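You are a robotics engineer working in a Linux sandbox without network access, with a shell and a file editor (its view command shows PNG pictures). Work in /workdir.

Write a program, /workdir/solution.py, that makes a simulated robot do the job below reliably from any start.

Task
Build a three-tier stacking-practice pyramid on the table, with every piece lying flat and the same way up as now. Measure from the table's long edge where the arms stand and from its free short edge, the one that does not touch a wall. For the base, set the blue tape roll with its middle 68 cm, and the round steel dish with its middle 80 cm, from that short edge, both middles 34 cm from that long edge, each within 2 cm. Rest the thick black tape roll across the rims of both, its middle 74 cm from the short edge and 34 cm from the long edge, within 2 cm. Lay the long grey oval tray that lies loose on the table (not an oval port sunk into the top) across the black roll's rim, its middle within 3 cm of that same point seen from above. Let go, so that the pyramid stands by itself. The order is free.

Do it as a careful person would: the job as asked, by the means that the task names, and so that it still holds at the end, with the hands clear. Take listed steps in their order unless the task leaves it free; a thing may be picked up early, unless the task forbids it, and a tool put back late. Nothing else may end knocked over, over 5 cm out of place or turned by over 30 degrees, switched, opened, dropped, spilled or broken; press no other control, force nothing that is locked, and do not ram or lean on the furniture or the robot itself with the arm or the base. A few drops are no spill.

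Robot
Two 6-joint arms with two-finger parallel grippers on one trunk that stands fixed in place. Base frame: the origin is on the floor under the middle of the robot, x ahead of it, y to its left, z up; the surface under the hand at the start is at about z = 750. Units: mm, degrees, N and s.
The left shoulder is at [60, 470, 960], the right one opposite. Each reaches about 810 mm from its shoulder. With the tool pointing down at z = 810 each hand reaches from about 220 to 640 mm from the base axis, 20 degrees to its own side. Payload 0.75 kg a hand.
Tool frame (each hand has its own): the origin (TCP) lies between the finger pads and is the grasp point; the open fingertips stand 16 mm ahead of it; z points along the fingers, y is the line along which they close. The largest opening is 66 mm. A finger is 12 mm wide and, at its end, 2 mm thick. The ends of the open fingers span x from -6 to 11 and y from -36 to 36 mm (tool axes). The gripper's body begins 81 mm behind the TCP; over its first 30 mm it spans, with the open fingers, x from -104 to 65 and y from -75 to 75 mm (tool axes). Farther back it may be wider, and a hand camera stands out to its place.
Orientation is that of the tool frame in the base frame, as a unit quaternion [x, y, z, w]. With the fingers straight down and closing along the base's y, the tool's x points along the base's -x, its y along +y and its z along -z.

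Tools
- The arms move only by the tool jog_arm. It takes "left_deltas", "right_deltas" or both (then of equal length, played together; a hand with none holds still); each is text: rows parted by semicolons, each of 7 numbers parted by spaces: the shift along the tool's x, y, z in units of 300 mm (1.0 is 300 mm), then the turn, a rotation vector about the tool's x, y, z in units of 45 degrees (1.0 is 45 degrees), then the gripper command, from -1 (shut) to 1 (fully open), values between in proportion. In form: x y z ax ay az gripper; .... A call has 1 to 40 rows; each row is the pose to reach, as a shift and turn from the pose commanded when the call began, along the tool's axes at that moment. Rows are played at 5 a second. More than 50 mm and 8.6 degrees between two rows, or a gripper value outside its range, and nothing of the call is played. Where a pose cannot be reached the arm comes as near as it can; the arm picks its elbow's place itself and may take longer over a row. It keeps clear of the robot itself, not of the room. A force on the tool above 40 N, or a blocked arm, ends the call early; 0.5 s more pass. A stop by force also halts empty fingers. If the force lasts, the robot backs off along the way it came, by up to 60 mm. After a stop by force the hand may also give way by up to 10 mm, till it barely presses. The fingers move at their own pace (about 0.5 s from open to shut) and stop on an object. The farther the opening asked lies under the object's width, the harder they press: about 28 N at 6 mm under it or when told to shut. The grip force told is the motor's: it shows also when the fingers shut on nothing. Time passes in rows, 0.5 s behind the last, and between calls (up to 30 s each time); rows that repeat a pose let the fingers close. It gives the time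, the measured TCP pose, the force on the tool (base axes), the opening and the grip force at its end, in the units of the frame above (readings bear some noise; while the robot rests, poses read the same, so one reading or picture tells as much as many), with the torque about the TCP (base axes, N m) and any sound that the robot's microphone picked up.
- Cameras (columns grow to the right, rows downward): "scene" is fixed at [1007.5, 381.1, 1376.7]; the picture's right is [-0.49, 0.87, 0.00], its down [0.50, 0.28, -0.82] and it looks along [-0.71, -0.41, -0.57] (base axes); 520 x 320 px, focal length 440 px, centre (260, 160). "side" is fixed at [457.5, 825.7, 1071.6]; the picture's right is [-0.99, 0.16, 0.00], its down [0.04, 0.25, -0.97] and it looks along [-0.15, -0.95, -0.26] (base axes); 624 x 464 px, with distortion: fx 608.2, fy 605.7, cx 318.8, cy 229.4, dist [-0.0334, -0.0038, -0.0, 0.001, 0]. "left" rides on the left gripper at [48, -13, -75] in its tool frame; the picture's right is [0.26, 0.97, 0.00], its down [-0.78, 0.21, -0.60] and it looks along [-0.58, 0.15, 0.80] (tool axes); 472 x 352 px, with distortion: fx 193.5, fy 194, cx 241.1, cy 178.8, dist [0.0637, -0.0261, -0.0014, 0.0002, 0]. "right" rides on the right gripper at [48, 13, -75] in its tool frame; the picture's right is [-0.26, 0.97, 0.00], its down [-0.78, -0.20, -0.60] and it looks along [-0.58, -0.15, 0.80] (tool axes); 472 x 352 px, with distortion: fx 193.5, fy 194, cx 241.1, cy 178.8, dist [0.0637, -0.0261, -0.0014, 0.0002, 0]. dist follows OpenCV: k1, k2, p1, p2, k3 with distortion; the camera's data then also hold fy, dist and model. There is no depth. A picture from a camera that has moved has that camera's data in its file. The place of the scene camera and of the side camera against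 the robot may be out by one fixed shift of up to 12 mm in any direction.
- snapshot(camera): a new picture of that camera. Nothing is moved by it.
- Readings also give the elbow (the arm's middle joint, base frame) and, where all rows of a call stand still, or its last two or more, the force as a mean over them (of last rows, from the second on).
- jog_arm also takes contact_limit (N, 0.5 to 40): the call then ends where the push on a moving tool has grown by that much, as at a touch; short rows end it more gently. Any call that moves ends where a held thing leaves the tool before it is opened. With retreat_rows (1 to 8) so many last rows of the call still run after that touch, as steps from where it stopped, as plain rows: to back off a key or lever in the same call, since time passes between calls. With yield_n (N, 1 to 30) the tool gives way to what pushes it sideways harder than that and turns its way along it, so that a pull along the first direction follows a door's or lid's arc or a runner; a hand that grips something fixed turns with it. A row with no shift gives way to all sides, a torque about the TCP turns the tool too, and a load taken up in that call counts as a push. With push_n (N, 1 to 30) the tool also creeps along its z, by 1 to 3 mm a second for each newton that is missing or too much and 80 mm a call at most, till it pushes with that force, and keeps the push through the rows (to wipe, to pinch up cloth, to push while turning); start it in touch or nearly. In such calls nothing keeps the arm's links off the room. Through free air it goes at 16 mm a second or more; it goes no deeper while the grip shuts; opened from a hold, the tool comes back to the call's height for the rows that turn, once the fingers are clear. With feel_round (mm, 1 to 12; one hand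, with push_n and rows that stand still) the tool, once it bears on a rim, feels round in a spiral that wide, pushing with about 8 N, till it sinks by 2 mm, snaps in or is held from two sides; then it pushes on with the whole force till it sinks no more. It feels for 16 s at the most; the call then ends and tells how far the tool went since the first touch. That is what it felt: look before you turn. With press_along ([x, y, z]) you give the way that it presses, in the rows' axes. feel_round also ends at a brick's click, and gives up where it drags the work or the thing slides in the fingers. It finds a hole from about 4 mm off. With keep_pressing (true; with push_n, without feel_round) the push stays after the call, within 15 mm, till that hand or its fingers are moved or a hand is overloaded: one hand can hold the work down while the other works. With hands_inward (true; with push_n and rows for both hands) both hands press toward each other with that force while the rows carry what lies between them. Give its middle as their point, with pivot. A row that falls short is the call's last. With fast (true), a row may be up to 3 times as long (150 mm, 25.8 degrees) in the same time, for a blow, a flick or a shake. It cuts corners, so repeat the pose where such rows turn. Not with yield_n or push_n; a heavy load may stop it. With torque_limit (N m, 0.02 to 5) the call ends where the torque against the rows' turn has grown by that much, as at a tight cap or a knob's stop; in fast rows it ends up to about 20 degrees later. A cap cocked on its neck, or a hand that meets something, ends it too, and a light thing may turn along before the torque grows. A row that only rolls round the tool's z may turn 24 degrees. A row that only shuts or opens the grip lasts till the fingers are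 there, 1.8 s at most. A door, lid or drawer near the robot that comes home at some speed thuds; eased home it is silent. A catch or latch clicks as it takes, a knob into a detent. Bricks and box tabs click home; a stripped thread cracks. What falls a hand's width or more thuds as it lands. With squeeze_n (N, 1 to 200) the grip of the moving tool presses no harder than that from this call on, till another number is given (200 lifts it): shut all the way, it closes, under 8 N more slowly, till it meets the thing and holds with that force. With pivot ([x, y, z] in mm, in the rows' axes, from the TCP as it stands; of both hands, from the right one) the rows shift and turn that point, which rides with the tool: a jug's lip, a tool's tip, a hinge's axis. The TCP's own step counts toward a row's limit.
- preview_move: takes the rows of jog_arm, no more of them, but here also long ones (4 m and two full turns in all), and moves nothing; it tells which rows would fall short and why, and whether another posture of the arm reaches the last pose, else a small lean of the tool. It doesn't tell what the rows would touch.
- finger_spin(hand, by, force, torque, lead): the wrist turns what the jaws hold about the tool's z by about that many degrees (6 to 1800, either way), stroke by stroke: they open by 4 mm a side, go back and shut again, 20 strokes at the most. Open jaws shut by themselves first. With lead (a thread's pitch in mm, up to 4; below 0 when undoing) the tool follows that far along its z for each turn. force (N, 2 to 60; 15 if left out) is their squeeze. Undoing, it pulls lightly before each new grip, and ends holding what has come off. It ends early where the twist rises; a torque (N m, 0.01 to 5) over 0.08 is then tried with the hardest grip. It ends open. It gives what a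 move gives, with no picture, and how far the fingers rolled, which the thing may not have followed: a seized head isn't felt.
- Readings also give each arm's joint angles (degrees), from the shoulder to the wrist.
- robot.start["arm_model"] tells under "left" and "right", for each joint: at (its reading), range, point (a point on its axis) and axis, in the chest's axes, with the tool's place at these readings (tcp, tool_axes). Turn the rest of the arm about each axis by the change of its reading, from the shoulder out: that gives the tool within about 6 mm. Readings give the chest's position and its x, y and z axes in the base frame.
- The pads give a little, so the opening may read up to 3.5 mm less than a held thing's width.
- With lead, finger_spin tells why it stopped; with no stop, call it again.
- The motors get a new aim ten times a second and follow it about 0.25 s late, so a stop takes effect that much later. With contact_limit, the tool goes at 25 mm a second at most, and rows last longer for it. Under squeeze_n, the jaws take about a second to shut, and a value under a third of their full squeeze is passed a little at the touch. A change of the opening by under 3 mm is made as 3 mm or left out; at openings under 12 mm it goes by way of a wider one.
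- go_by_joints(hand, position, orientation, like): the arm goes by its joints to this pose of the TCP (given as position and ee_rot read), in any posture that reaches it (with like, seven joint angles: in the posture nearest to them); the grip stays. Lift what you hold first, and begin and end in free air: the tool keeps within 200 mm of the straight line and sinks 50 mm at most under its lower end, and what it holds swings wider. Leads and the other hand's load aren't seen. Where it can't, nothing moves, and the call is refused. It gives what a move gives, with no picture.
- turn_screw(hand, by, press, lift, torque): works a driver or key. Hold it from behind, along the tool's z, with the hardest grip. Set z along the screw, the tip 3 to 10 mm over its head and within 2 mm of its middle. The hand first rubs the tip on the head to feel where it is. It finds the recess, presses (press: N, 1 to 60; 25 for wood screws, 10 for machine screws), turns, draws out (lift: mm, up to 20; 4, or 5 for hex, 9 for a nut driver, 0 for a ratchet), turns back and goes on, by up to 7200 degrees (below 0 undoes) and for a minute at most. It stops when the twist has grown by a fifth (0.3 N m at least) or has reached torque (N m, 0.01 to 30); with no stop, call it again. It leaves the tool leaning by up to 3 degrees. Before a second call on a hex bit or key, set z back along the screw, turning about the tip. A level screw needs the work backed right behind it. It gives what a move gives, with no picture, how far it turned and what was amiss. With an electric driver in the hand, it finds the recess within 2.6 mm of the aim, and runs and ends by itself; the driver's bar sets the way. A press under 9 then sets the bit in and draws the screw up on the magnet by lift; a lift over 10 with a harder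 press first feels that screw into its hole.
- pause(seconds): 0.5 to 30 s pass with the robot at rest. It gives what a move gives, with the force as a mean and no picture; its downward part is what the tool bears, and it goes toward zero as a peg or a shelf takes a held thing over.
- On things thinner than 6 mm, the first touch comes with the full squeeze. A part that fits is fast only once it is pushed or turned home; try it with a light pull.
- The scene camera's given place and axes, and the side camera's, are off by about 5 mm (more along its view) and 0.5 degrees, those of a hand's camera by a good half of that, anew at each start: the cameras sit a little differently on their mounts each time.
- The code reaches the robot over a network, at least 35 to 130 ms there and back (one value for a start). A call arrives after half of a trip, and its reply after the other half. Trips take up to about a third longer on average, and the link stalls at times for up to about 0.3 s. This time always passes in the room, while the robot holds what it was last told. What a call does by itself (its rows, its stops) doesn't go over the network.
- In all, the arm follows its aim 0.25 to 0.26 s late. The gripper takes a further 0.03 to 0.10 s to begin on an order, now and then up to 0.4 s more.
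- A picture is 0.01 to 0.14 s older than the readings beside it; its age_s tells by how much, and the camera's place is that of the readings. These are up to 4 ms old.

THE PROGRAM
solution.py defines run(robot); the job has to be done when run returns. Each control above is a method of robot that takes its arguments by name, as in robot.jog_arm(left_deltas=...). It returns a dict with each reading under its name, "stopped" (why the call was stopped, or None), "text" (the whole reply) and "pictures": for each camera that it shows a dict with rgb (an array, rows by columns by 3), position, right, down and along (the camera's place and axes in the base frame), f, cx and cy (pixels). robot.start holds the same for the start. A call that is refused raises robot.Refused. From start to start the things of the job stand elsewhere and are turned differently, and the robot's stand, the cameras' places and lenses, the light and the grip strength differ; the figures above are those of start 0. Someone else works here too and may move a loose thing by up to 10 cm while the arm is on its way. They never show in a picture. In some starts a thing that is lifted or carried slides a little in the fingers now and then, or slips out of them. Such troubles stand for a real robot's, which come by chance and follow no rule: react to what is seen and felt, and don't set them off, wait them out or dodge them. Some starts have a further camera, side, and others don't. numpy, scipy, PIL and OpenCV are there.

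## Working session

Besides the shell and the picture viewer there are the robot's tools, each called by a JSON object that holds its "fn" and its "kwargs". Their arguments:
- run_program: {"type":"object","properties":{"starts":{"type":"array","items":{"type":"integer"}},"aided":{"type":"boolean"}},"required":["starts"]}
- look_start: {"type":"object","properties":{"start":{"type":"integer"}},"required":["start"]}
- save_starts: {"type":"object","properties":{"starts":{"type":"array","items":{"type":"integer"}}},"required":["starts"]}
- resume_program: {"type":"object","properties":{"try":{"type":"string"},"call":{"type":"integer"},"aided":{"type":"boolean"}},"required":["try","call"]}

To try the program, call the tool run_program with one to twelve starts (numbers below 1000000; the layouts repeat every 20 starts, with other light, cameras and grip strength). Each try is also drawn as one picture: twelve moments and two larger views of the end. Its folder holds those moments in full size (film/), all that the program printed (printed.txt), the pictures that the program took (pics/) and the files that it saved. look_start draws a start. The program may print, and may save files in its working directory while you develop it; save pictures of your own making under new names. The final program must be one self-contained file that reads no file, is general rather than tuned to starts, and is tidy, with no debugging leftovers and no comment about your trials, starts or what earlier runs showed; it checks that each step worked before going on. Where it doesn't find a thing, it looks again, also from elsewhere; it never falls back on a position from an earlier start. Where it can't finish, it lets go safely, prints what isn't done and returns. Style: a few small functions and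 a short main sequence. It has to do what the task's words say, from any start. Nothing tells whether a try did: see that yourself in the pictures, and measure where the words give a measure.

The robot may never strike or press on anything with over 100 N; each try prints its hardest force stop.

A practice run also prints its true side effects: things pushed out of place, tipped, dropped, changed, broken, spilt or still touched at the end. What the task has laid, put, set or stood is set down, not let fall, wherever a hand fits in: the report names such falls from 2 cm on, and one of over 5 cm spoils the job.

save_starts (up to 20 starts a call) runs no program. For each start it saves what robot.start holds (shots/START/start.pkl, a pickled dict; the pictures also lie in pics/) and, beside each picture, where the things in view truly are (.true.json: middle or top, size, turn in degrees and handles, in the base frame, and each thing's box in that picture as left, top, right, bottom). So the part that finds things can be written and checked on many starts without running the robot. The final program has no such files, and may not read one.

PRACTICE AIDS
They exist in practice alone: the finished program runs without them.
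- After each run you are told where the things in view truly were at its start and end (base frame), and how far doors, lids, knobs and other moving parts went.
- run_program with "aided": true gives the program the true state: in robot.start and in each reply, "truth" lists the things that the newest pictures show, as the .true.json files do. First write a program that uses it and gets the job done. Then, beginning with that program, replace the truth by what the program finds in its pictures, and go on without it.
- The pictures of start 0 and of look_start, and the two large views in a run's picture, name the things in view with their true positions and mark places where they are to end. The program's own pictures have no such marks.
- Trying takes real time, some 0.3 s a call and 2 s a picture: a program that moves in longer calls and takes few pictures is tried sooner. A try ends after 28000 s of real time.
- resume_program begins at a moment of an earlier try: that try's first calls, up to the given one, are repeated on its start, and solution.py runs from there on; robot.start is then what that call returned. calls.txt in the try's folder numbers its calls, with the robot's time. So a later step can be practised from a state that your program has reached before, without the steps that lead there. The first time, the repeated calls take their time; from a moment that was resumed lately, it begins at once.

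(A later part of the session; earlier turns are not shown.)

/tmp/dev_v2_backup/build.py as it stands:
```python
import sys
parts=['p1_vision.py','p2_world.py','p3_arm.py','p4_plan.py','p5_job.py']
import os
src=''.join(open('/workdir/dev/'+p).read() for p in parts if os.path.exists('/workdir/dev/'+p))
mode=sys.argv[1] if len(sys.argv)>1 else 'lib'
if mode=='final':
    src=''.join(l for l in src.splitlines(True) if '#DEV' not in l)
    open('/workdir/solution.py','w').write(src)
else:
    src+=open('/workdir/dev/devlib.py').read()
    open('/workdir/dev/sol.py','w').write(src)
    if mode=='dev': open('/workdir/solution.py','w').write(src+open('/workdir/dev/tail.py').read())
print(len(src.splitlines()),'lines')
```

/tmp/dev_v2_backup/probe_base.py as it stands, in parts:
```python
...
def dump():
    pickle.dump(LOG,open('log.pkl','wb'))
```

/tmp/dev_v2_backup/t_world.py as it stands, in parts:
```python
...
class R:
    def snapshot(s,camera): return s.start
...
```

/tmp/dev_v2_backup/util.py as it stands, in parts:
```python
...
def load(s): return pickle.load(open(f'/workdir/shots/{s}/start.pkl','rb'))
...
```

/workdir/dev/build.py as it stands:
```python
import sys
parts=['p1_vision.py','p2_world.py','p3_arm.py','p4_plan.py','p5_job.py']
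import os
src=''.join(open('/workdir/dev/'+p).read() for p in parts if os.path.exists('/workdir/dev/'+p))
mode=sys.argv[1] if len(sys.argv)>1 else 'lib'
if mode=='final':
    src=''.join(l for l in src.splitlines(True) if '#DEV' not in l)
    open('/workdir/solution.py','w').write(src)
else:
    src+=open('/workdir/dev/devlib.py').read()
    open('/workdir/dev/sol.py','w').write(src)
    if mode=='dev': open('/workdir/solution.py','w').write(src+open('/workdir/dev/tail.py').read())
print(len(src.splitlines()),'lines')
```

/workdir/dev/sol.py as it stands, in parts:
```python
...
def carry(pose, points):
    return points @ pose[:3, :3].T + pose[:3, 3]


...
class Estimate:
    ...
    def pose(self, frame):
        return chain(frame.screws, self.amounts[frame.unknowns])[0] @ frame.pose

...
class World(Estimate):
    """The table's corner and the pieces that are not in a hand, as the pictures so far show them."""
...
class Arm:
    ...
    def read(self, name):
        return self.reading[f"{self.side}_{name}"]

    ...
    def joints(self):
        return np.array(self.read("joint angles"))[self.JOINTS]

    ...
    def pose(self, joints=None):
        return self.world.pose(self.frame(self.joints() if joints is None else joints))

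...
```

{"fn": "run_program", "kwargs": {"starts": [6010,6031,6052,6073,6094,6115,6136,6157,6178,6199]}}

```text
start 6010: the program ran to its end; ended at 79 s after 50 calls; force stops 1, the hardest at 40 N; side effects: none; picture: runs/025_start6010/film.png
truly, at the start (base frame, mm): masking tape middle [396.0, 130.0, 762.0], turned 90.0 degrees; left table side top [600.0, 60.0, 750.0], turned -90.0 degrees; steel parts dish middle [367.0, -150.0, 762.0], turned -90.0 degrees; duct tape middle [257.0, 146.0, 774.0], turned 102.0 degrees; left cable port cover middle [241.0, -111.0, 761.0], turned -90.0 degrees; screw practice block middle [457.0, 400.0, 767.0], turned -90.0 degrees; big cross-head screw middle [457.0, 450.0, 788.0], turned to 1080.0 degrees (shut 0.0, open 1080.0)
truly, at the end (base frame, mm): masking tape middle [542.0, 122.0, 762.0], turned 119.0 degrees; left table side top [600.0, 60.0, 750.0], turned -90.0 degrees; steel parts dish middle [367.0, -150.0, 762.0], turned -90.0 degrees; duct tape middle [257.0, 146.0, 774.0], turned 102.0 degrees; left cable port cover middle [241.0, -111.0, 761.0], turned -90.0 degrees; screw practice block middle [457.0, 400.0, 767.0], turned -90.0 degrees
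truly, parts that move: big cross-head screw turns from 0 (shut) to 1080 (open) degrees: 1080 at the start, 1080 to 1080 on the way, 1080 at the end; battery tester slider slides from 0 (shut) to 16 (open) mm: -0 at the start, -0 to -0 on the way, -0 at the end; small cross-head screw turns from 0 (shut) to 1080 (open) degrees: 1080 at the start, 1080 to 1080 on the way, 1080 at the end
Stopped: the left arm was stopped in row 3 (left hand): the force on the tool passed its limit at 40 N (the readings are from after the stop); the commanded pose is now the measured one. Not in place: steel dish, black tape roll, oval tray.

start 6031: the program ran to its end; ended at 182 s after 132 calls; force stops 0; side effects: none; picture: runs/025_start6031/film.png
truly, at the start (base frame, mm): masking tape middle [321.0, 185.0, 762.0], turned -168.0 degrees; left table side top [600.0, -40.0, 750.0], turned -90.0 degrees; steel parts dish middle [405.0, -250.0, 762.0], turned -90.0 degrees; duct tape middle [358.0, -13.0, 774.0], turned 27.0 degrees; left cable port cover middle [235.0, -258.0, 761.0], turned -90.0 degrees; screw practice block middle [495.0, 300.0, 767.0], turned -90.0 degrees
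truly, at the end (base frame, mm): masking tape middle [546.0, 16.0, 762.0], turned -164.0 degrees; left table side top [600.0, -40.0, 750.0], turned -90.0 degrees; steel parts dish middle [543.0, -97.0, 762.0], turned -104.0 degrees; duct tape middle [544.0, -37.0, 799.0], turned 24.0 degrees; left cable port cover middle [544.0, -35.0, 834.0], turned -151.0 degrees; right wing nut middle [400.0, 520.0, 771.0], turned -90.0 degrees; slotted screw middle [495.0, 250.0, 787.0], turned to 1080.0 degrees (shut 0.0, open 1080.0); screw practice block middle [495.0, 300.0, 767.0], turned -90.0 degrees; steel stud plate middle [400.0, 550.0, 762.0], turned -90.0 degrees; left wing nut middle [400.0, 580.0, 771.0], turned -90.0 degrees; battery tester slider middle [575.0, 602.0, 778.0], slid to -0.0 (shut 0.0, open 16.0); battery tester middle [600.0, 570.0, 765.0], turned -90.0 degrees
truly, parts that move: big cross-head screw turns from 0 (shut) to 1080 (open) degrees: 1080 at the start, 1080 to 1080 on the way, 1080 at the end; battery tester slider slides from 0 (shut) to 16 (open) mm: -0 at the start, -0 to -0 on the way, -0 at the end; small cross-head screw turns from 0 (shut) to 1080 (open) degrees: 1080 at the start, 1080 to 1080 on the way, 1080 at the end; slotted screw turns from 0 (shut) to 1080 (open) degrees: 1080 at the start, 1080 to 1080 on the way, 1080 at the end; test box switch turns from -9 (shut) to 9 (open) degrees: -9 at the start, -9 to -9 on the way, -9 at the end
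The pyramid stands.

start 6052: the program ran to its end; ended at 202 s after 145 calls; force stops 0; side effects: none; picture: runs/025_start6052/film.png
truly, at the start (base frame, mm): masking tape middle [341.0, 179.0, 762.0], turned 102.0 degrees; left table side top [550.0, 10.0, 750.0], turned -90.0 degrees; steel parts dish middle [376.0, -200.0, 762.0], turned -90.0 degrees; duct tape middle [274.0, -11.0, 774.0], turned -24.0 degrees; left cable port cover middle [254.0, -203.0, 761.0], turned -90.0 degrees; slotted screw middle [466.0, 300.0, 787.0], turned to 1080.0 degrees (shut 0.0, open 1080.0); small cross-head screw middle [466.0, 350.0, 787.0], turned to 1080.0 degrees (shut 0.0, open 1080.0); screw practice block middle [466.0, 350.0, 767.0], turned -90.0 degrees; big cross-head screw middle [466.0, 400.0, 788.0], turned to 1080.0 degrees (shut 0.0, open 1080.0)
truly, at the end (base frame, mm): masking tape middle [489.0, 70.0, 762.0], turned 122.0 degrees; left table side top [550.0, 10.0, 750.0], turned -90.0 degrees; steel parts dish middle [483.0, -51.0, 762.0], turned -80.0 degrees; duct tape middle [489.0, 12.0, 799.0], turned -24.0 degrees; left cable port cover middle [484.0, 13.0, 834.0], turned -150.0 degrees; big cross-head screw middle [466.0, 400.0, 788.0], turned to 1080.0 degrees (shut 0.0, open 1080.0); small cross-head screw middle [466.0, 350.0, 787.0], turned to 1080.0 degrees (shut 0.0, open 1080.0); slotted screw middle [466.0, 300.0, 787.0], turned to 1080.0 degrees (shut 0.0, open 1080.0); screw practice block middle [466.0, 350.0, 767.0], turned -90.0 degrees; steel stud plate middle [350.0, 600.0, 762.0], turned -90.0 degrees; battery tester slider middle [525.0, 652.0, 778.0], slid to -0.0 (shut 0.0, open 16.0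); battery tester middle [550.0, 620.0, 765.0], turned -90.0 degrees
truly, parts that move: slotted screw turns from 0 (shut) to 1080 (open) degrees: 1080 at the start, 1080 to 1080 on the way, 1080 at the end; small cross-head screw turns from 0 (shut) to 1080 (open) degrees: 1080 at the start, 1080 to 1080 on the way, 1080 at the end; big cross-head screw turns from 0 (shut) to 1080 (open) degrees: 1080 at the start, 1080 to 1080 on the way, 1080 at the end; battery tester slider slides from 0 (shut) to 16 (open) mm: -0 at the start, -0 to -0 on the way, -0 at the end
Looking again: the left arm was stopped in row 4 (left hand): the held thing left the tool; the commanded pose is now the measured one.
The pyramid stands.

start 6073: the program ran to its end; ended at 192 s after 134 calls; force stops 0; side effects: none; picture: runs/025_start6073/film.png
truly, at the start (base frame, mm): masking tape middle [338.0, 313.0, 762.0], turned -6.0 degrees; left table side top [550.0, 10.0, 750.0], turned -90.0 degrees; steel parts dish middle [501.0, -200.0, 762.0], turned 0.0 degrees; duct tape middle [277.0, 19.0, 774.0], turned -11.0 degrees; left cable port cover middle [292.0, -172.0, 761.0], turned -90.0 degrees
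truly, at the end (base frame, mm): masking tape middle [495.0, 71.0, 762.0], turned -5.0 degrees; left table side top [550.0, 10.0, 750.0], turned -90.0 degrees; steel parts dish middle [495.0, -45.0, 762.0], turned -4.0 degrees; duct tape middle [492.0, 12.0, 799.0], turned -11.0 degrees; left cable port cover middle [504.0, 9.0, 834.0], turned -112.0 degrees; big cross-head screw middle [520.0, 433.0, 788.0], turned to 1080.0 degrees (shut 0.0, open 1080.0); slotted screw middle [520.0, 333.0, 787.0], turned to 1080.0 degrees (shut 0.0, open 1080.0); right wing nut middle [350.0, 570.0, 771.0], turned -90.0 degrees; screw practice block middle [520.0, 383.0, 767.0], turned -90.0 degrees; steel stud plate middle [350.0, 600.0, 762.0], turned -90.0 degrees; left wing nut middle [350.0, 630.0, 771.0], turned -90.0 degrees; battery tester slider middle [525.0, 652.0, 778.0], slid to -0.0 (shut 0.0, open 16.0); battery tester middle [550.0, 620.0, 765.0], turned -90.0 degrees
truly, parts that move: big cross-head screw turns from 0 (shut) to 1080 (open) degrees: 1080 at the start, 1080 to 1080 on the way, 1080 at the end; battery tester slider slides from 0 (shut) to 16 (open) mm: -0 at the start, -0 to -0 on the way, -0 at the end; slotted screw turns from 0 (shut) to 1080 (open) degrees: 1080 at the start, 1080 to 1080 on the way, 1080 at the end; test box switch turns from -9 (shut) to 9 (open) degrees: -9 at the start, -9 to -9 on the way, -9 at the end; small cross-head screw turns from 0 (shut) to 1080 (open) degrees: 1080 at the start, 1080 to 1080 on the way, 1080 at the end
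The pyramid stands.

start 6094: the program ran to its end; ended at 184 s after 131 calls; force stops 0; side effects: none; picture: runs/025_start6094/film.png
truly, at the start (base frame, mm): masking tape middle [248.0, 379.0, 762.0], turned 3.0 degrees; left table side top [500.0, 110.0, 750.0], turned -90.0 degrees; steel parts dish middle [430.0, -75.0, 762.0], turned 6.0 degrees; duct tape middle [285.0, 195.0, 774.0], turned 132.0 degrees; left cable port cover middle [254.0, -130.0, 761.0], turned -90.0 degrees; screw practice block middle [470.0, 512.0, 767.0], turned -90.0 degrees; big cross-head screw middle [470.0, 562.0, 788.0], turned to 1080.0 degrees (shut 0.0, open 1080.0); right wing nut middle [300.0, 670.0, 771.0], turned -90.0 degrees
truly, at the end (base frame, mm): masking tape middle [445.0, 170.0, 762.0], turned 3.0 degrees; left table side top [500.0, 110.0, 750.0], turned -90.0 degrees; steel parts dish middle [441.0, 50.0, 762.0], turned 3.0 degrees; duct tape middle [442.0, 111.0, 799.0], turned 131.0 degrees; left cable port cover middle [445.0, 109.0, 834.0], turned -90.0 degrees; screw practice block middle [470.0, 512.0, 767.0], turned -90.0 degrees; big cross-head screw middle [470.0, 562.0, 788.0], turned to 1080.0 degrees (shut 0.0, open 1080.0); big cross-head screwdriver middle [395.0, -675.0, 760.0], turned -72.0 degrees; right wing nut middle [300.0, 670.0, 771.0], turned -90.0 degrees; mains tester screwdriver middle [464.0, -669.0, 756.0], turned -61.0 degrees; steel stud plate middle [300.0, 700.0, 762.0], turned -90.0 degrees
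truly, parts that move: big cross-head screw turns from 0 (shut) to 1080 (open) degrees: 1080 at the start, 1080 to 1080 on the way, 1080 at the end; left tray link turns from 0 (shut) to 120 (open) degrees: 120 at the start, 120 to 120 on the way, 120 at the end; toolbox latch turns from 0 (shut) to 160 (open) degrees: 160 at the start, 160 to 160 on the way, 160 at the end; slotted screw turns from 0 (shut) to 1080 (open) degrees: 1080 at the start, 1080 to 1080 on the way, 1080 at the end; battery tester slider slides from 0 (shut) to 16 (open) mm: -0 at the start, -0 to -0 on the way, -0 at the end; small cross-head screw turns from 0 (shut) to 1080 (open) degrees: 1080 at the start, 1080 to 1080 on the way, 1080 at the end; test box switch turns from -9 (shut) to 9 (open) degrees: -9 at the start, -9 to -9 on the way, -9 at the end
The pyramid stands.

start 6115: the program ran to its end; ended at 214 s after 147 calls; force stops 0; side effects: none; picture: runs/025_start6115/film.png
truly, at the start (base frame, mm): masking tape middle [322.0, 216.0, 762.0], turned 2.0 degrees; left table side top [500.0, 10.0, 750.0], turned -90.0 degrees; steel parts dish middle [413.0, -109.0, 762.0], turned 101.0 degrees; duct tape middle [259.0, 13.0, 774.0], turned 75.0 degrees; left cable port cover middle [267.0, -267.0, 761.0], turned -90.0 degrees; slotted screw middle [439.0, 300.0, 787.0], turned to 1080.0 degrees (shut 0.0, open 1080.0); small cross-head screw middle [439.0, 350.0, 787.0], turned to 1080.0 degrees (shut 0.0, open 1080.0); screw practice block middle [439.0, 350.0, 767.0], turned -90.0 degrees; big cross-head screw middle [439.0, 400.0, 788.0], turned to 1080.0 degrees (shut 0.0, open 1080.0)
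truly, at the end (base frame, mm): masking tape middle [440.0, 73.0, 762.0], turned 1.0 degrees; left table side top [500.0, 10.0, 750.0], turned -90.0 degrees; steel parts dish middle [441.0, -47.0, 762.0], turned 103.0 degrees; duct tape middle [441.0, 15.0, 799.0], turned 104.0 degrees; left cable port cover middle [438.0, 17.0, 834.0], turned -149.0 degrees; big cross-head screw middle [439.0, 400.0, 788.0], turned to 1080.0 degrees (shut 0.0, open 1080.0); small cross-head screw middle [439.0, 350.0, 787.0], turned to 1080.0 degrees (shut 0.0, open 1080.0); slotted screw middle [439.0, 300.0, 787.0], turned to 1080.0 degrees (shut 0.0, open 1080.0); screw practice block middle [439.0, 350.0, 767.0], turned -90.0 degrees; steel stud plate middle [300.0, 600.0, 762.0], turned -90.0 degrees; battery tester slider middle [475.0, 653.0, 778.0], slid to -0.0 (shut 0.0, open 16.0); battery tester middle [500.0, 620.0, 765.0], turned -90.0 degrees
truly, parts that move: slotted screw turns from 0 (shut) to 1080 (open) degrees: 1080 at the start, 1080 to 1080 on the way, 1080 at the end; small cross-head screw turns from 0 (shut) to 1080 (open) degrees: 1080 at the start, 1080 to 1080 on the way, 1080 at the end; big cross-head screw turns from 0 (shut) to 1080 (open) degrees: 1080 at the start, 1080 to 1080 on the way, 1080 at the end; battery tester slider slides from 0 (shut) to 16 (open) mm: -0 at the start, -0 to -0 on the way, -0 at the end; test box switch turns from -9 (shut) to 9 (open) degrees: -9 at the start, -9 to -9 on the way, -9 at the end
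Looking again: the black tape roll is not where it was.
The pyramid stands.

start 6136: the program ran to its end; ended at 199 s after 140 calls; force stops 0; side effects: none; picture: runs/025_start6136/film.png
truly, at the start (base frame, mm): masking tape middle [370.0, 249.0, 762.0], turned -90.0 degrees; left table side top [550.0, 10.0, 750.0], turned -90.0 degrees; steel parts dish middle [449.0, -60.0, 762.0], turned -102.0 degrees; duct tape middle [257.0, 86.0, 774.0], turned -143.0 degrees; left cable port cover middle [222.0, -155.0, 761.0], turned -90.0 degrees; slotted screw middle [520.0, 359.0, 787.0], turned to 1080.0 degrees (shut 0.0, open 1080.0); screw practice block middle [520.0, 409.0, 767.0], turned -90.0 degrees
truly, at the end (base frame, mm): masking tape middle [491.0, 71.0, 762.0], turned -91.0 degrees; left table side top [550.0, 10.0, 750.0], turned -90.0 degrees; steel parts dish middle [491.0, -52.0, 762.0], turned -107.0 degrees; duct tape middle [495.0, 13.0, 799.0], turned -142.0 degrees; left cable port cover middle [490.0, 11.0, 834.0], turned -166.0 degrees; slotted screw middle [520.0, 359.0, 787.0], turned to 1080.0 degrees (shut 0.0, open 1080.0); right wing nut middle [350.0, 570.0, 771.0], turned -90.0 degrees; screw practice block middle [520.0, 409.0, 767.0], turned -90.0 degrees; steel stud plate middle [350.0, 600.0, 762.0], turned -90.0 degrees; left wing nut middle [350.0, 630.0, 771.0], turned -90.0 degrees; battery tester slider middle [525.0, 652.0, 778.0], slid to -0.0 (shut 0.0, open 16.0); battery tester middle [550.0, 620.0, 765.0], turned -90.0 degrees
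truly, parts that move: slotted screw turns from 0 (shut) to 1080 (open) degrees: 1080 at the start, 1080 to 1080 on the way, 1080 at the end; big cross-head screw turns from 0 (shut) to 1080 (open) degrees: 1080 at the start, 1080 to 1080 on the way, 1080 at the end; battery tester slider slides from 0 (shut) to 16 (open) mm: -0 at the start, -0 to -0 on the way, -0 at the end; test box switch turns from -9 (shut) to 9 (open) degrees: -9 at the start, -9 to -9 on the way, -9 at the end; small cross-head screw turns from 0 (shut) to 1080 (open) degrees: 1080 at the start, 1080 to 1080 on the way, 1080 at the end
Looking again: the steel dish is not where it was.
The pyramid stands.

start 6157: the program ran to its end; ended at 264 s after 195 calls; force stops 0; side effects: none; picture: runs/025_start6157/film.png
truly, at the start (base frame, mm): masking tape middle [373.0, 154.0, 762.0], turned -13.0 degrees; left table side top [600.0, -40.0, 750.0], turned -90.0 degrees; steel parts dish middle [425.0, -250.0, 762.0], turned -90.0 degrees; duct tape middle [368.0, -106.0, 774.0], turned -116.0 degrees; left cable port cover middle [230.0, -268.0, 761.0], turned -90.0 degrees; screw practice block middle [515.0, 300.0, 767.0], turned -90.0 degrees
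truly, at the end (base frame, mm): masking tape middle [537.0, 26.0, 762.0], turned -29.0 degrees; left table side top [600.0, -40.0, 750.0], turned -90.0 degrees; steel parts dish middle [538.0, -103.0, 762.0], turned -88.0 degrees; duct tape middle [537.0, -40.0, 799.0], turned -84.0 degrees; left cable port cover middle [544.0, -37.0, 834.0], turned -179.0 degrees; right wing nut middle [400.0, 520.0, 771.0], turned -90.0 degrees; steel stud plate middle [400.0, 550.0, 762.0], turned -90.0 degrees; left wing nut middle [400.0, 580.0, 771.0], turned -90.0 degrees; screw practice block middle [515.0, 300.0, 767.0], turned -90.0 degrees; battery tester slider middle [575.0, 602.0, 778.0], slid to -0.0 (shut 0.0, open 16.0); battery tester middle [600.0, 570.0, 765.0], turned -90.0 degrees
truly, parts that move: big cross-head screw turns from 0 (shut) to 1080 (open) degrees: 1080 at the start, 1080 to 1080 on the way, 1080 at the end; battery tester slider slides from 0 (shut) to 16 (open) mm: -0 at the start, -0 to -0 on the way, -0 at the end; slotted screw turns from 0 (shut) to 1080 (open) degrees: 1080 at the start, 1080 to 1080 on the way, 1080 at the end; small cross-head screw turns from 0 (shut) to 1080 (open) degrees: 1080 at the start, 1080 to 1080 on the way, 1080 at the end
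Looking again: the left arm was stopped in row 4 (left hand): the held thing left the tool; the commanded pose is now the measured one.
Looking again: the blue tape roll is not where it was.
Looking again: the fingers did not get round the blue tape roll.
Looking again: the right arm was stopped in row 5 (right hand): the held thing left the tool; the commanded pose is now the measured one.
The pyramid stands.

start 6178: the program ran to its end; ended at 198 s after 143 calls; force stops 0; side effects: none; picture: runs/025_start6178/film.png
truly, at the start (base frame, mm): masking tape middle [276.0, 260.0, 762.0], turned -92.0 degrees; left table side top [500.0, 110.0, 750.0], turned -90.0 degrees; steel parts dish middle [391.0, -81.0, 762.0], turned 84.0 degrees; duct tape middle [279.0, 65.0, 774.0], turned 99.0 degrees; left cable port cover middle [246.0, -203.0, 761.0], turned -90.0 degrees; screw practice block middle [470.0, 387.0, 767.0], turned -90.0 degrees; big cross-head screw middle [470.0, 437.0, 788.0], turned to 1080.0 degrees (shut 0.0, open 1080.0)
truly, at the end (base frame, mm): masking tape middle [444.0, 173.0, 762.0], turned -90.0 degrees; left table side top [500.0, 110.0, 750.0], turned -90.0 degrees; steel parts dish middle [439.0, 48.0, 762.0], turned 71.0 degrees; duct tape middle [442.0, 112.0, 799.0], turned 97.0 degrees; left cable port cover middle [440.0, 108.0, 834.0], turned -133.0 degrees; small cross-head screw middle [470.0, 387.0, 787.0], turned to 1080.0 degrees (shut 0.0, open 1080.0); big cross-head screw middle [470.0, 437.0, 788.0], turned to 1080.0 degrees (shut 0.0, open 1080.0); slotted screw middle [470.0, 337.0, 787.0], turned to 1080.0 degrees (shut 0.0, open 1080.0); screw practice block middle [470.0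, 387.0, 767.0], turned -90.0 degrees; right wing nut middle [300.0, 670.0, 771.0], turned -90.0 degrees; big cross-head screwdriver middle [395.0, -675.0, 760.0], turned -72.0 degrees; left tray link middle [658.0, -557.0, 851.0], turned to 120.0 degrees (shut 0.0, open 120.0); mains tester screwdriver middle [464.0, -669.0, 756.0], turned -61.0 degrees; steel stud plate middle [300.0, 700.0, 762.0], turned -90.0 degrees
truly, parts that move: big cross-head screw turns from 0 (shut) to 1080 (open) degrees: 1080 at the start, 1080 to 1080 on the way, 1080 at the end; left tray link turns from 0 (shut) to 120 (open) degrees: 120 at the start, 120 to 120 on the way, 120 at the end; battery tester slider slides from 0 (shut) to 16 (open) mm: -0 at the start, -0 to -0 on the way, -0 at the end; test box switch turns from -9 (shut) to 9 (open) degrees: -9 at the start, -9 to -9 on the way, -9 at the end; small cross-head screw turns from 0 (shut) to 1080 (open) degrees: 1080 at the start, 1080 to 1080 on the way, 1080 at the end; slotted screw turns from 0 (shut) to 1080 (open) degrees: 1080 at the start, 1080 to 1080 on the way, 1080 at the end
Looking again: the blue tape roll is not where it was.
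The pyramid stands.

start 6199: the program ran to its end; ended at 222 s after 153 calls; force stops 0; side effects: none; picture: runs/025_start6199/film.png
truly, at the start (base frame, mm): masking tape middle [287.0, 190.0, 762.0], turned 97.0 degrees; left table side top [550.0, 10.0, 750.0], turned -90.0 degrees; steel parts dish middle [517.0, -182.0, 762.0], turned -176.0 degrees; duct tape middle [296.0, -61.0, 774.0], turned 16.0 degrees; left cable port cover middle [291.0, -319.0, 761.0], turned -90.0 degrees; screw practice block middle [520.0, 271.0, 767.0], turned -90.0 degrees; big cross-head screw middle [520.0, 321.0, 788.0], turned to 1080.0 degrees (shut 0.0, open 1080.0)
truly, at the end (base frame, mm): masking tape middle [497.0, 69.0, 762.0], turned 69.0 degrees; left table side top [550.0, 10.0, 750.0], turned -90.0 degrees; steel parts dish middle [489.0, -52.0, 762.0], turned -176.0 degrees; duct tape middle [494.0, 11.0, 799.0], turned 49.0 degrees; left cable port cover middle [492.0, 9.0, 834.0], turned -152.0 degrees; big cross-head screw middle [520.0, 321.0, 788.0], turned to 1080.0 degrees (shut 0.0, open 1080.0); right wing nut middle [350.0, 570.0, 771.0], turned -90.0 degrees; screw practice block middle [520.0, 271.0, 767.0], turned -90.0 degrees; steel stud plate middle [350.0, 600.0, 762.0], turned -90.0 degrees; left wing nut middle [350.0, 630.0, 771.0], turned -90.0 degrees; battery tester slider middle [525.0, 652.0, 778.0], slid to -0.0 (shut 0.0, open 16.0); battery tester middle [550.0, 620.0, 765.0], turned -90.0 degrees
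truly, parts that move: big cross-head screw turns from 0 (shut) to 1080 (open) degrees: 1080 at the start, 1080 to 1080 on the way, 1080 at the end; slotted screw turns from 0 (shut) to 1080 (open) degrees: 1080 at the start, 1080 to 1080 on the way, 1080 at the end; battery tester slider slides from 0 (shut) to 16 (open) mm: -0 at the start, -0 to -0 on the way, -0 at the end; small cross-head screw turns from 0 (shut) to 1080 (open) degrees: 1080 at the start, 1080 to 1080 on the way, 1080 at the end
Looking again: the black tape roll is not where it was.
The pyramid stands.
```

View /workdir/runs/025_start6010/film.png

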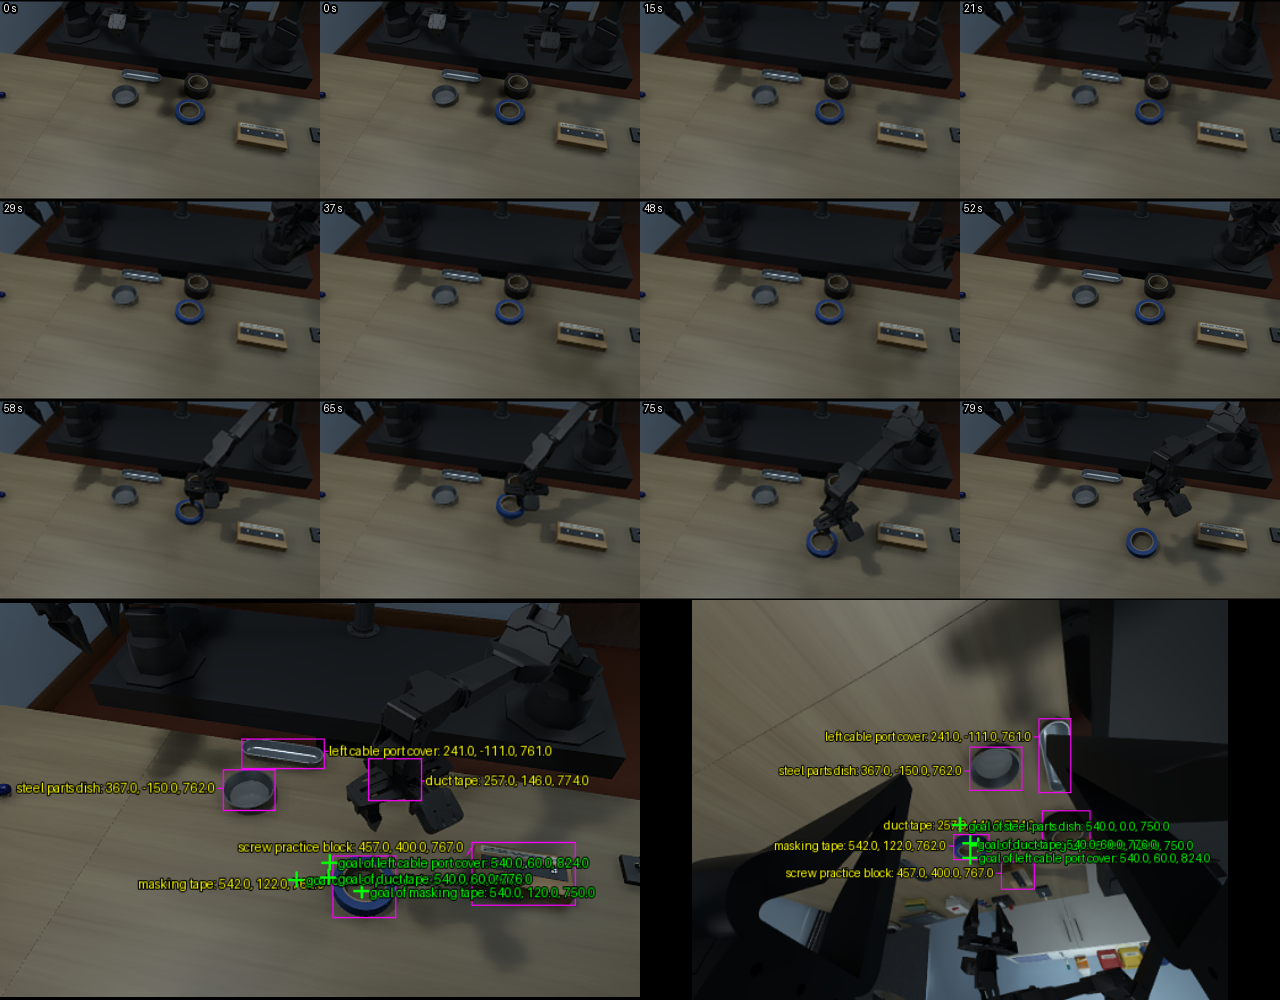

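```bash
cd /workdir && sed -n 26,60p runs/025_start6010/calls.txt; cat > solution.py <<'E'
def run(robot):
    s = robot.start
    print("\n".join(l for l in s["text"].splitlines() if not l.startswith(("right", "chest"))))
    robot.snapshot(camera="scene")
    try: robot.snapshot(camera="side")
    except robot.Refused: pass
E
```

```text
26 48.0 s jog_arm
27 51.6 s jog_arm
28 51.8 s snapshot
29 56.3 s jog_arm
30 56.4 s snapshot
31 58.5 s jog_arm
32 58.6 s snapshot
33 60.1 s jog_arm
34 61.6 s jog_arm
35 61.7 s snapshot
36 63.2 s jog_arm
37 64.7 s jog_arm
38 64.8 s snapshot
39 66.8 s jog_arm
40 67.0 s snapshot
41 69.1 s jog_arm
42 69.2 s snapshot
43 69.4 s snapshot
44 71.1 s jog_arm
45 72.4 s jog_arm
46 73.8 s jog_arm
47 75.5 s jog_arm
48 77.5 s jog_arm
49 77.7 s snapshot
50 78.9 s jog_arm
```

{"fn": "resume_program", "kwargs": {"try": "025_start6010", "call": 49}}

```text
start 6010: the program ran to its end; ended at 78 s after 2 calls; force stops 0; side effects: none; picture: runs/026_start6010/film.png
truly, at the start (base frame, mm): masking tape middle [396.0, 130.0, 762.0], turned 90.0 degrees; left table side top [600.0, 60.0, 750.0], turned -90.0 degrees; steel parts dish middle [367.0, -150.0, 762.0], turned -90.0 degrees; duct tape middle [257.0, 146.0, 774.0], turned 102.0 degrees; left cable port cover middle [241.0, -111.0, 761.0], turned -90.0 degrees; screw practice block middle [457.0, 400.0, 767.0], turned -90.0 degrees; big cross-head screw middle [457.0, 450.0, 788.0], turned to 1080.0 degrees (shut 0.0, open 1080.0)
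truly, at the end (base frame, mm): masking tape middle [542.0, 122.0, 762.0], turned 119.0 degrees; left table side top [600.0, 60.0, 750.0], turned -90.0 degrees; steel parts dish middle [367.0, -150.0, 762.0], turned -90.0 degrees; duct tape middle [257.0, 146.0, 774.0], turned 102.0 degrees; left cable port cover middle [241.0, -111.0, 761.0], turned -90.0 degrees; screw practice block middle [457.0, 400.0, 767.0], turned -90.0 degrees
truly, parts that move: big cross-head screw turns from 0 (shut) to 1080 (open) degrees: 1080 at the start, 1080 to 1080 on the way, 1080 at the end; battery tester slider slides from 0 (shut) to 16 (open) mm: -0 at the start, -0 to -0 on the way, -0 at the end
taken
```

{"fn": "resume_program", "kwargs": {"try": "025_start6010", "call": 50}}

```text
start 6010: the program ran to its end; ended at 79 s after 2 calls; force stops 1, the hardest at 40 N; side effects: none; picture: runs/027_start6010/film.png
truly, at the start (base frame, mm): masking tape middle [396.0, 130.0, 762.0], turned 90.0 degrees; left table side top [600.0, 60.0, 750.0], turned -90.0 degrees; steel parts dish middle [367.0, -150.0, 762.0], turned -90.0 degrees; duct tape middle [257.0, 146.0, 774.0], turned 102.0 degrees; left cable port cover middle [241.0, -111.0, 761.0], turned -90.0 degrees; screw practice block middle [457.0, 400.0, 767.0], turned -90.0 degrees; big cross-head screw middle [457.0, 450.0, 788.0], turned to 1080.0 degrees (shut 0.0, open 1080.0)
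truly, at the end (base frame, mm): masking tape middle [542.0, 122.0, 762.0], turned 119.0 degrees; left table side top [600.0, 60.0, 750.0], turned -90.0 degrees; steel parts dish middle [367.0, -150.0, 762.0], turned -90.0 degrees; duct tape middle [257.0, 146.0, 774.0], turned 102.0 degrees; left cable port cover middle [241.0, -111.0, 761.0], turned -90.0 degrees; screw practice block middle [457.0, 400.0, 767.0], turned -90.0 degrees
truly, parts that move: big cross-head screw turns from 0 (shut) to 1080 (open) degrees: 1080 at the start, 1080 to 1080 on the way, 1080 at the end
time: 78.9
left_position: [518.0, 153.5, 940.0]
left_ee_rot: [-0.338, 0.941, 0.005, -0.027]
left_wrist_force: [-28.0, 20.7, -8.6]
left_wrist_torque: [-0.13, -0.32, -0.03]
left_opening: 65.9
left_gripper_force: 0.2
left_joint angles: [33.9, 49.2, 0.0, 35.3, 2.3, 97.7, 73.7]
left_elbow: [281.0, 322.1, 1110.9]
left joints allow a turn about the tool's z of: [240.0, -100.0]
stops so far: 1, the hardest at 40 N
stopped in row 3 (left hand): the force on the tool passed its limit at 40 N (the readings are from after the stop); the commanded pose is now the measured one
```

```bash
cd /workdir && python dev/build.py lib >/dev/null; cp dev/final_v3.py solution.py; cd dev && cat > forces.py <<'E'
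import pickle,glob,numpy as np,sys
import matplotlib; matplotlib.use('Agg')
E
cat > forces.py <<'E'
import pickle,glob,numpy as np,sys
from sol import *
rows=[]
for f in sorted(glob.glob('/workdir/runs/0*/log.pkl')):
    try: s,l=pickle.load(open(f,'rb'))
    except Exception as e: continue
    class R: start=s
    if 'arm_model' not in s: continue
    w=World(R)
    for i,e in enumerate(l):
        n,kw,r=e[:3]
        if n!='jog_arm': continue
        for arm in w.arms:
            if arm.side+'_deltas' not in kw: continue
            arm.reading=r
            P=arm.pose(); F=np.array(arm.read('wrist_force'))
            u=carry(P,arm.wrist)-arm.shoulder; st=np.linalg.norm(u); u/=st
            rows.append((st,arm.joints()[2],np.linalg.norm(F),F@u,P[2,3],f.split('/')[-2],i+1,arm.side,r['stopped']))
pickle.dump(rows,open('/tmp/forces.pkl','wb'))
A=np.array([r[:5] for r in rows])
for lo,hi in zip([0,400,480,520,540,550,560,570,575,580,585,590],[400,480,520,540,550,560,570,575,580,585,590,620]):
    k=(A[:,0]>=lo)&(A[:,0]<hi)
    if k.any(): print(lo,hi,k.sum(),'elbow %.0f'%A[k,1].mean(),'|F| pct50/90/99/max',np.percentile(A[k,2],[50,90,99,100]),'radial min/max',A[k,3].min().round(),A[k,3].max().round())
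for r in sorted(rows,key=lambda r:-r[2])[:25]: print(np.array(r[:5]),*r[5:])
E
python forces.py
```

```text
0 400 1423 elbow 125 |F| pct50/90/99/max [ 9.1 13.5 15.9 18.1] radial min/max -16.0 16.0
400 480 1654 elbow 100 |F| pct50/90/99/max [13.4 17.6 21.  23.9] radial min/max -20.0 22.0
480 520 1204 elbow 79 |F| pct50/90/99/max [16.3 22.  24.9 26.4] radial min/max -24.0 25.0
520 540 611 elbow 69 |F| pct50/90/99/max [15.3 23.8 26.9 29.3] radial min/max -26.0 28.0
540 550 416 elbow 63 |F| pct50/90/99/max [16.8 25.1 28.5 30. ] radial min/max -28.0 29.0
550 560 195 elbow 59 |F| pct50/90/99/max [17.3 27.5 30.1 30.5] radial min/max -30.0 30.0
560 570 145 elbow 54 |F| pct50/90/99/max [14.8 29.3 31.1 31.7] radial min/max -31.0 31.0
570 575 66 elbow 50 |F| pct50/90/99/max [10.9 28.9 31.7 32. ] radial min/max -31.0 31.0
575 580 35 elbow 46 |F| pct50/90/99/max [18.1 32.4 34.7 34.7] radial min/max -35.0 34.0
580 585 36 elbow 43 |F| pct50/90/99/max [15.  31.8 36.8 38.2] radial min/max -34.0 37.0
585 590 21 elbow 40 |F| pct50/90/99/max [17.4 35.2 39.  39.1] radial min/max -39.0 17.0
590 620 30 elbow 28 |F| pct50/90/99/max [19.6 32.5 37.7 38. ] radial min/max -38.0 25.0
[587.6  39.5  39.1 -39.  842. ] 014_start12 158 left None
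[589.1  38.3  38.6 -38.6 840.3] 015_start12 90 left None
[583.4  42.5  38.2  36.5 853.7] 009_start27 124 left None
[599.5  27.9  38.  -37.8 934.8] 014_start12 164 left None
[594.4  33.5  36.9 -36.9 854.1] 015_start316 134 left None
[587.6  39.4  35.2 -35.1 880. ] 013_start201 158 right None
[586.5  40.3  34.9 -34.9 843.3] 010_start43 94 left None
[588.1  39.   34.8 -34.8 850.6] 009_start16 113 left None
[579.6  45.1  34.7 -34.7 840.1] 015_start203 91 left None
[578.9  45.6  34.7  34.2 809.4] 014_start12 161 left None
[582.5  43.2  34.4 -34.4 840.9] 014_start203 107 left None
[583.5  42.4  34.2 -34.  778.3] 005_start1 126 left None
[579.   45.5  33.  -32.9 845.6] 006_start10 68 right None
[601.5  25.1  32.7 -32.6 923.3] 015_start203 98 left None
[577.   46.8  32.6 -32.4 838.8] 009_start29 41 left None
[595.9  32.1  32.5 -32.5 831.7] 010_start44 93 left None
[579.1  45.4  32.2  31.9 805.5] 015_start316 137 left None
[591.   36.7  32.1 -32.1 837. ] 023_start5126 100 left None
[582.4  43.2  32.1 -32.1 856.8] 014_start205 100 left None
[571.5  50.   32.  -31.4 773.1] 024_start3117 44 left None
[585.8  40.8  31.8 -31.8 857.9] 009_start27 123 left None
[563.4  54.4  31.7 -31.4 808.4] 006_start12 212 left None
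[586.   40.6  31.7 -31.6 810.8] 024_start327 123 left None
[574.8  48.1  31.6 -31.3 881. ] 014_start203 146 left None
[580.4  44.6  31.4 -31.2 883.7] 014_start205 141 right None
```

```bash
cd /workdir && cat > solution.py <<'E'
import numpy as np
from scipy.spatial.transform import Rotation
def run(robot):
    r = robot.jog_arm(left_deltas="0 0 0 0 0 0 1")
    def move(r, dist, n):
        R = Rotation.from_quat(r["left_ee_rot"]).as_matrix()
        d = R.T @ np.array([0.82, -0.57, 0]) * dist / 300
        r = robot.jog_arm(left_deltas=";".join("%.5f %.5f %.5f 0 0 0 1" % tuple(d * (i + 1) / n) for i in range(n)))
        print(dist, n, r["left_position"], "elbow", r["left_joint angles"][3], "F %.1f" % np.linalg.norm(r["left_wrist_force"]), (r["stopped"] or "")[:20])
        return r
    print(r["left_position"], r["left_joint angles"], r["left_wrist_force"])
    home = np.array(r["left_position"])
    for n in (30, 15, 8, 4, 3):
        r = move(r, -60, n)
        back = (home - r["left_position"]) @ [0.82, -0.57, 0]
        r = move(r, round(back), n)
E
```

```text
(no output)
```

{"fn": "resume_program", "kwargs": {"try": "025_start6010", "call": 49}}

```text
start 6010: the program ran to its end; ended at 104 s after 11 calls; force stops 1, the hardest at 40 N; side effects: none; picture: runs/028_start6010/film.png
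truly, at the start (base frame, mm): masking tape middle [396.0, 130.0, 762.0], turned 90.0 degrees; left table side top [600.0, 60.0, 750.0], turned -90.0 degrees; steel parts dish middle [367.0, -150.0, 762.0], turned -90.0 degrees; duct tape middle [257.0, 146.0, 774.0], turned 102.0 degrees; left cable port cover middle [241.0, -111.0, 761.0], turned -90.0 degrees; screw practice block middle [457.0, 400.0, 767.0], turned -90.0 degrees; big cross-head screw middle [457.0, 450.0, 788.0], turned to 1080.0 degrees (shut 0.0, open 1080.0)
truly, at the end (base frame, mm): masking tape middle [542.0, 122.0, 762.0], turned 119.0 degrees; left table side top [600.0, 60.0, 750.0], turned -90.0 degrees; steel parts dish middle [367.0, -150.0, 762.0], turned -90.0 degrees; duct tape middle [257.0, 146.0, 774.0], turned 102.0 degrees; left cable port cover middle [241.0, -111.0, 761.0], turned -90.0 degrees; screw practice block middle [457.0, 400.0, 767.0], turned -90.0 degrees
truly, parts that move: big cross-head screw turns from 0 (shut) to 1080 (open) degrees: 1080 at the start, 1080 to 1080 on the way, 1080 at the end
[519.4, 148.6, 937.7] [34.3, 50.6, 0.0, 33.2, 1.8, 98.2, 76.2] [-8.4, 5.5, -9.9]
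-60 30 [517.3, 149.8, 940.3] elbow 34.8 F 34.2 stopped in row 3 (le
2 30 [520.2, 148.0, 941.2] elbow 31.4 F 36.3 
-60 15 [470.2, 181.8, 922.9] elbow 65.2 F 26.8 
59 15 [517.6, 149.5, 942.6] elbow 33.9 F 36.0 
-60 8 [469.6, 182.4, 924.9] elbow 65.3 F 27.5 
60 8 [518.4, 149.0, 943.6] elbow 32.7 F 33.7 
-60 4 [470.0, 182.0, 927.8] elbow 64.7 F 26.1 
60 4 [517.4, 149.6, 944.7] elbow 32.4 F 31.0 
-60 3 [468.5, 182.9, 930.4] elbow 65.0 F 27.5 
61 3 [518.3, 149.2, 947.5] elbow 30.5 F 31.6
```

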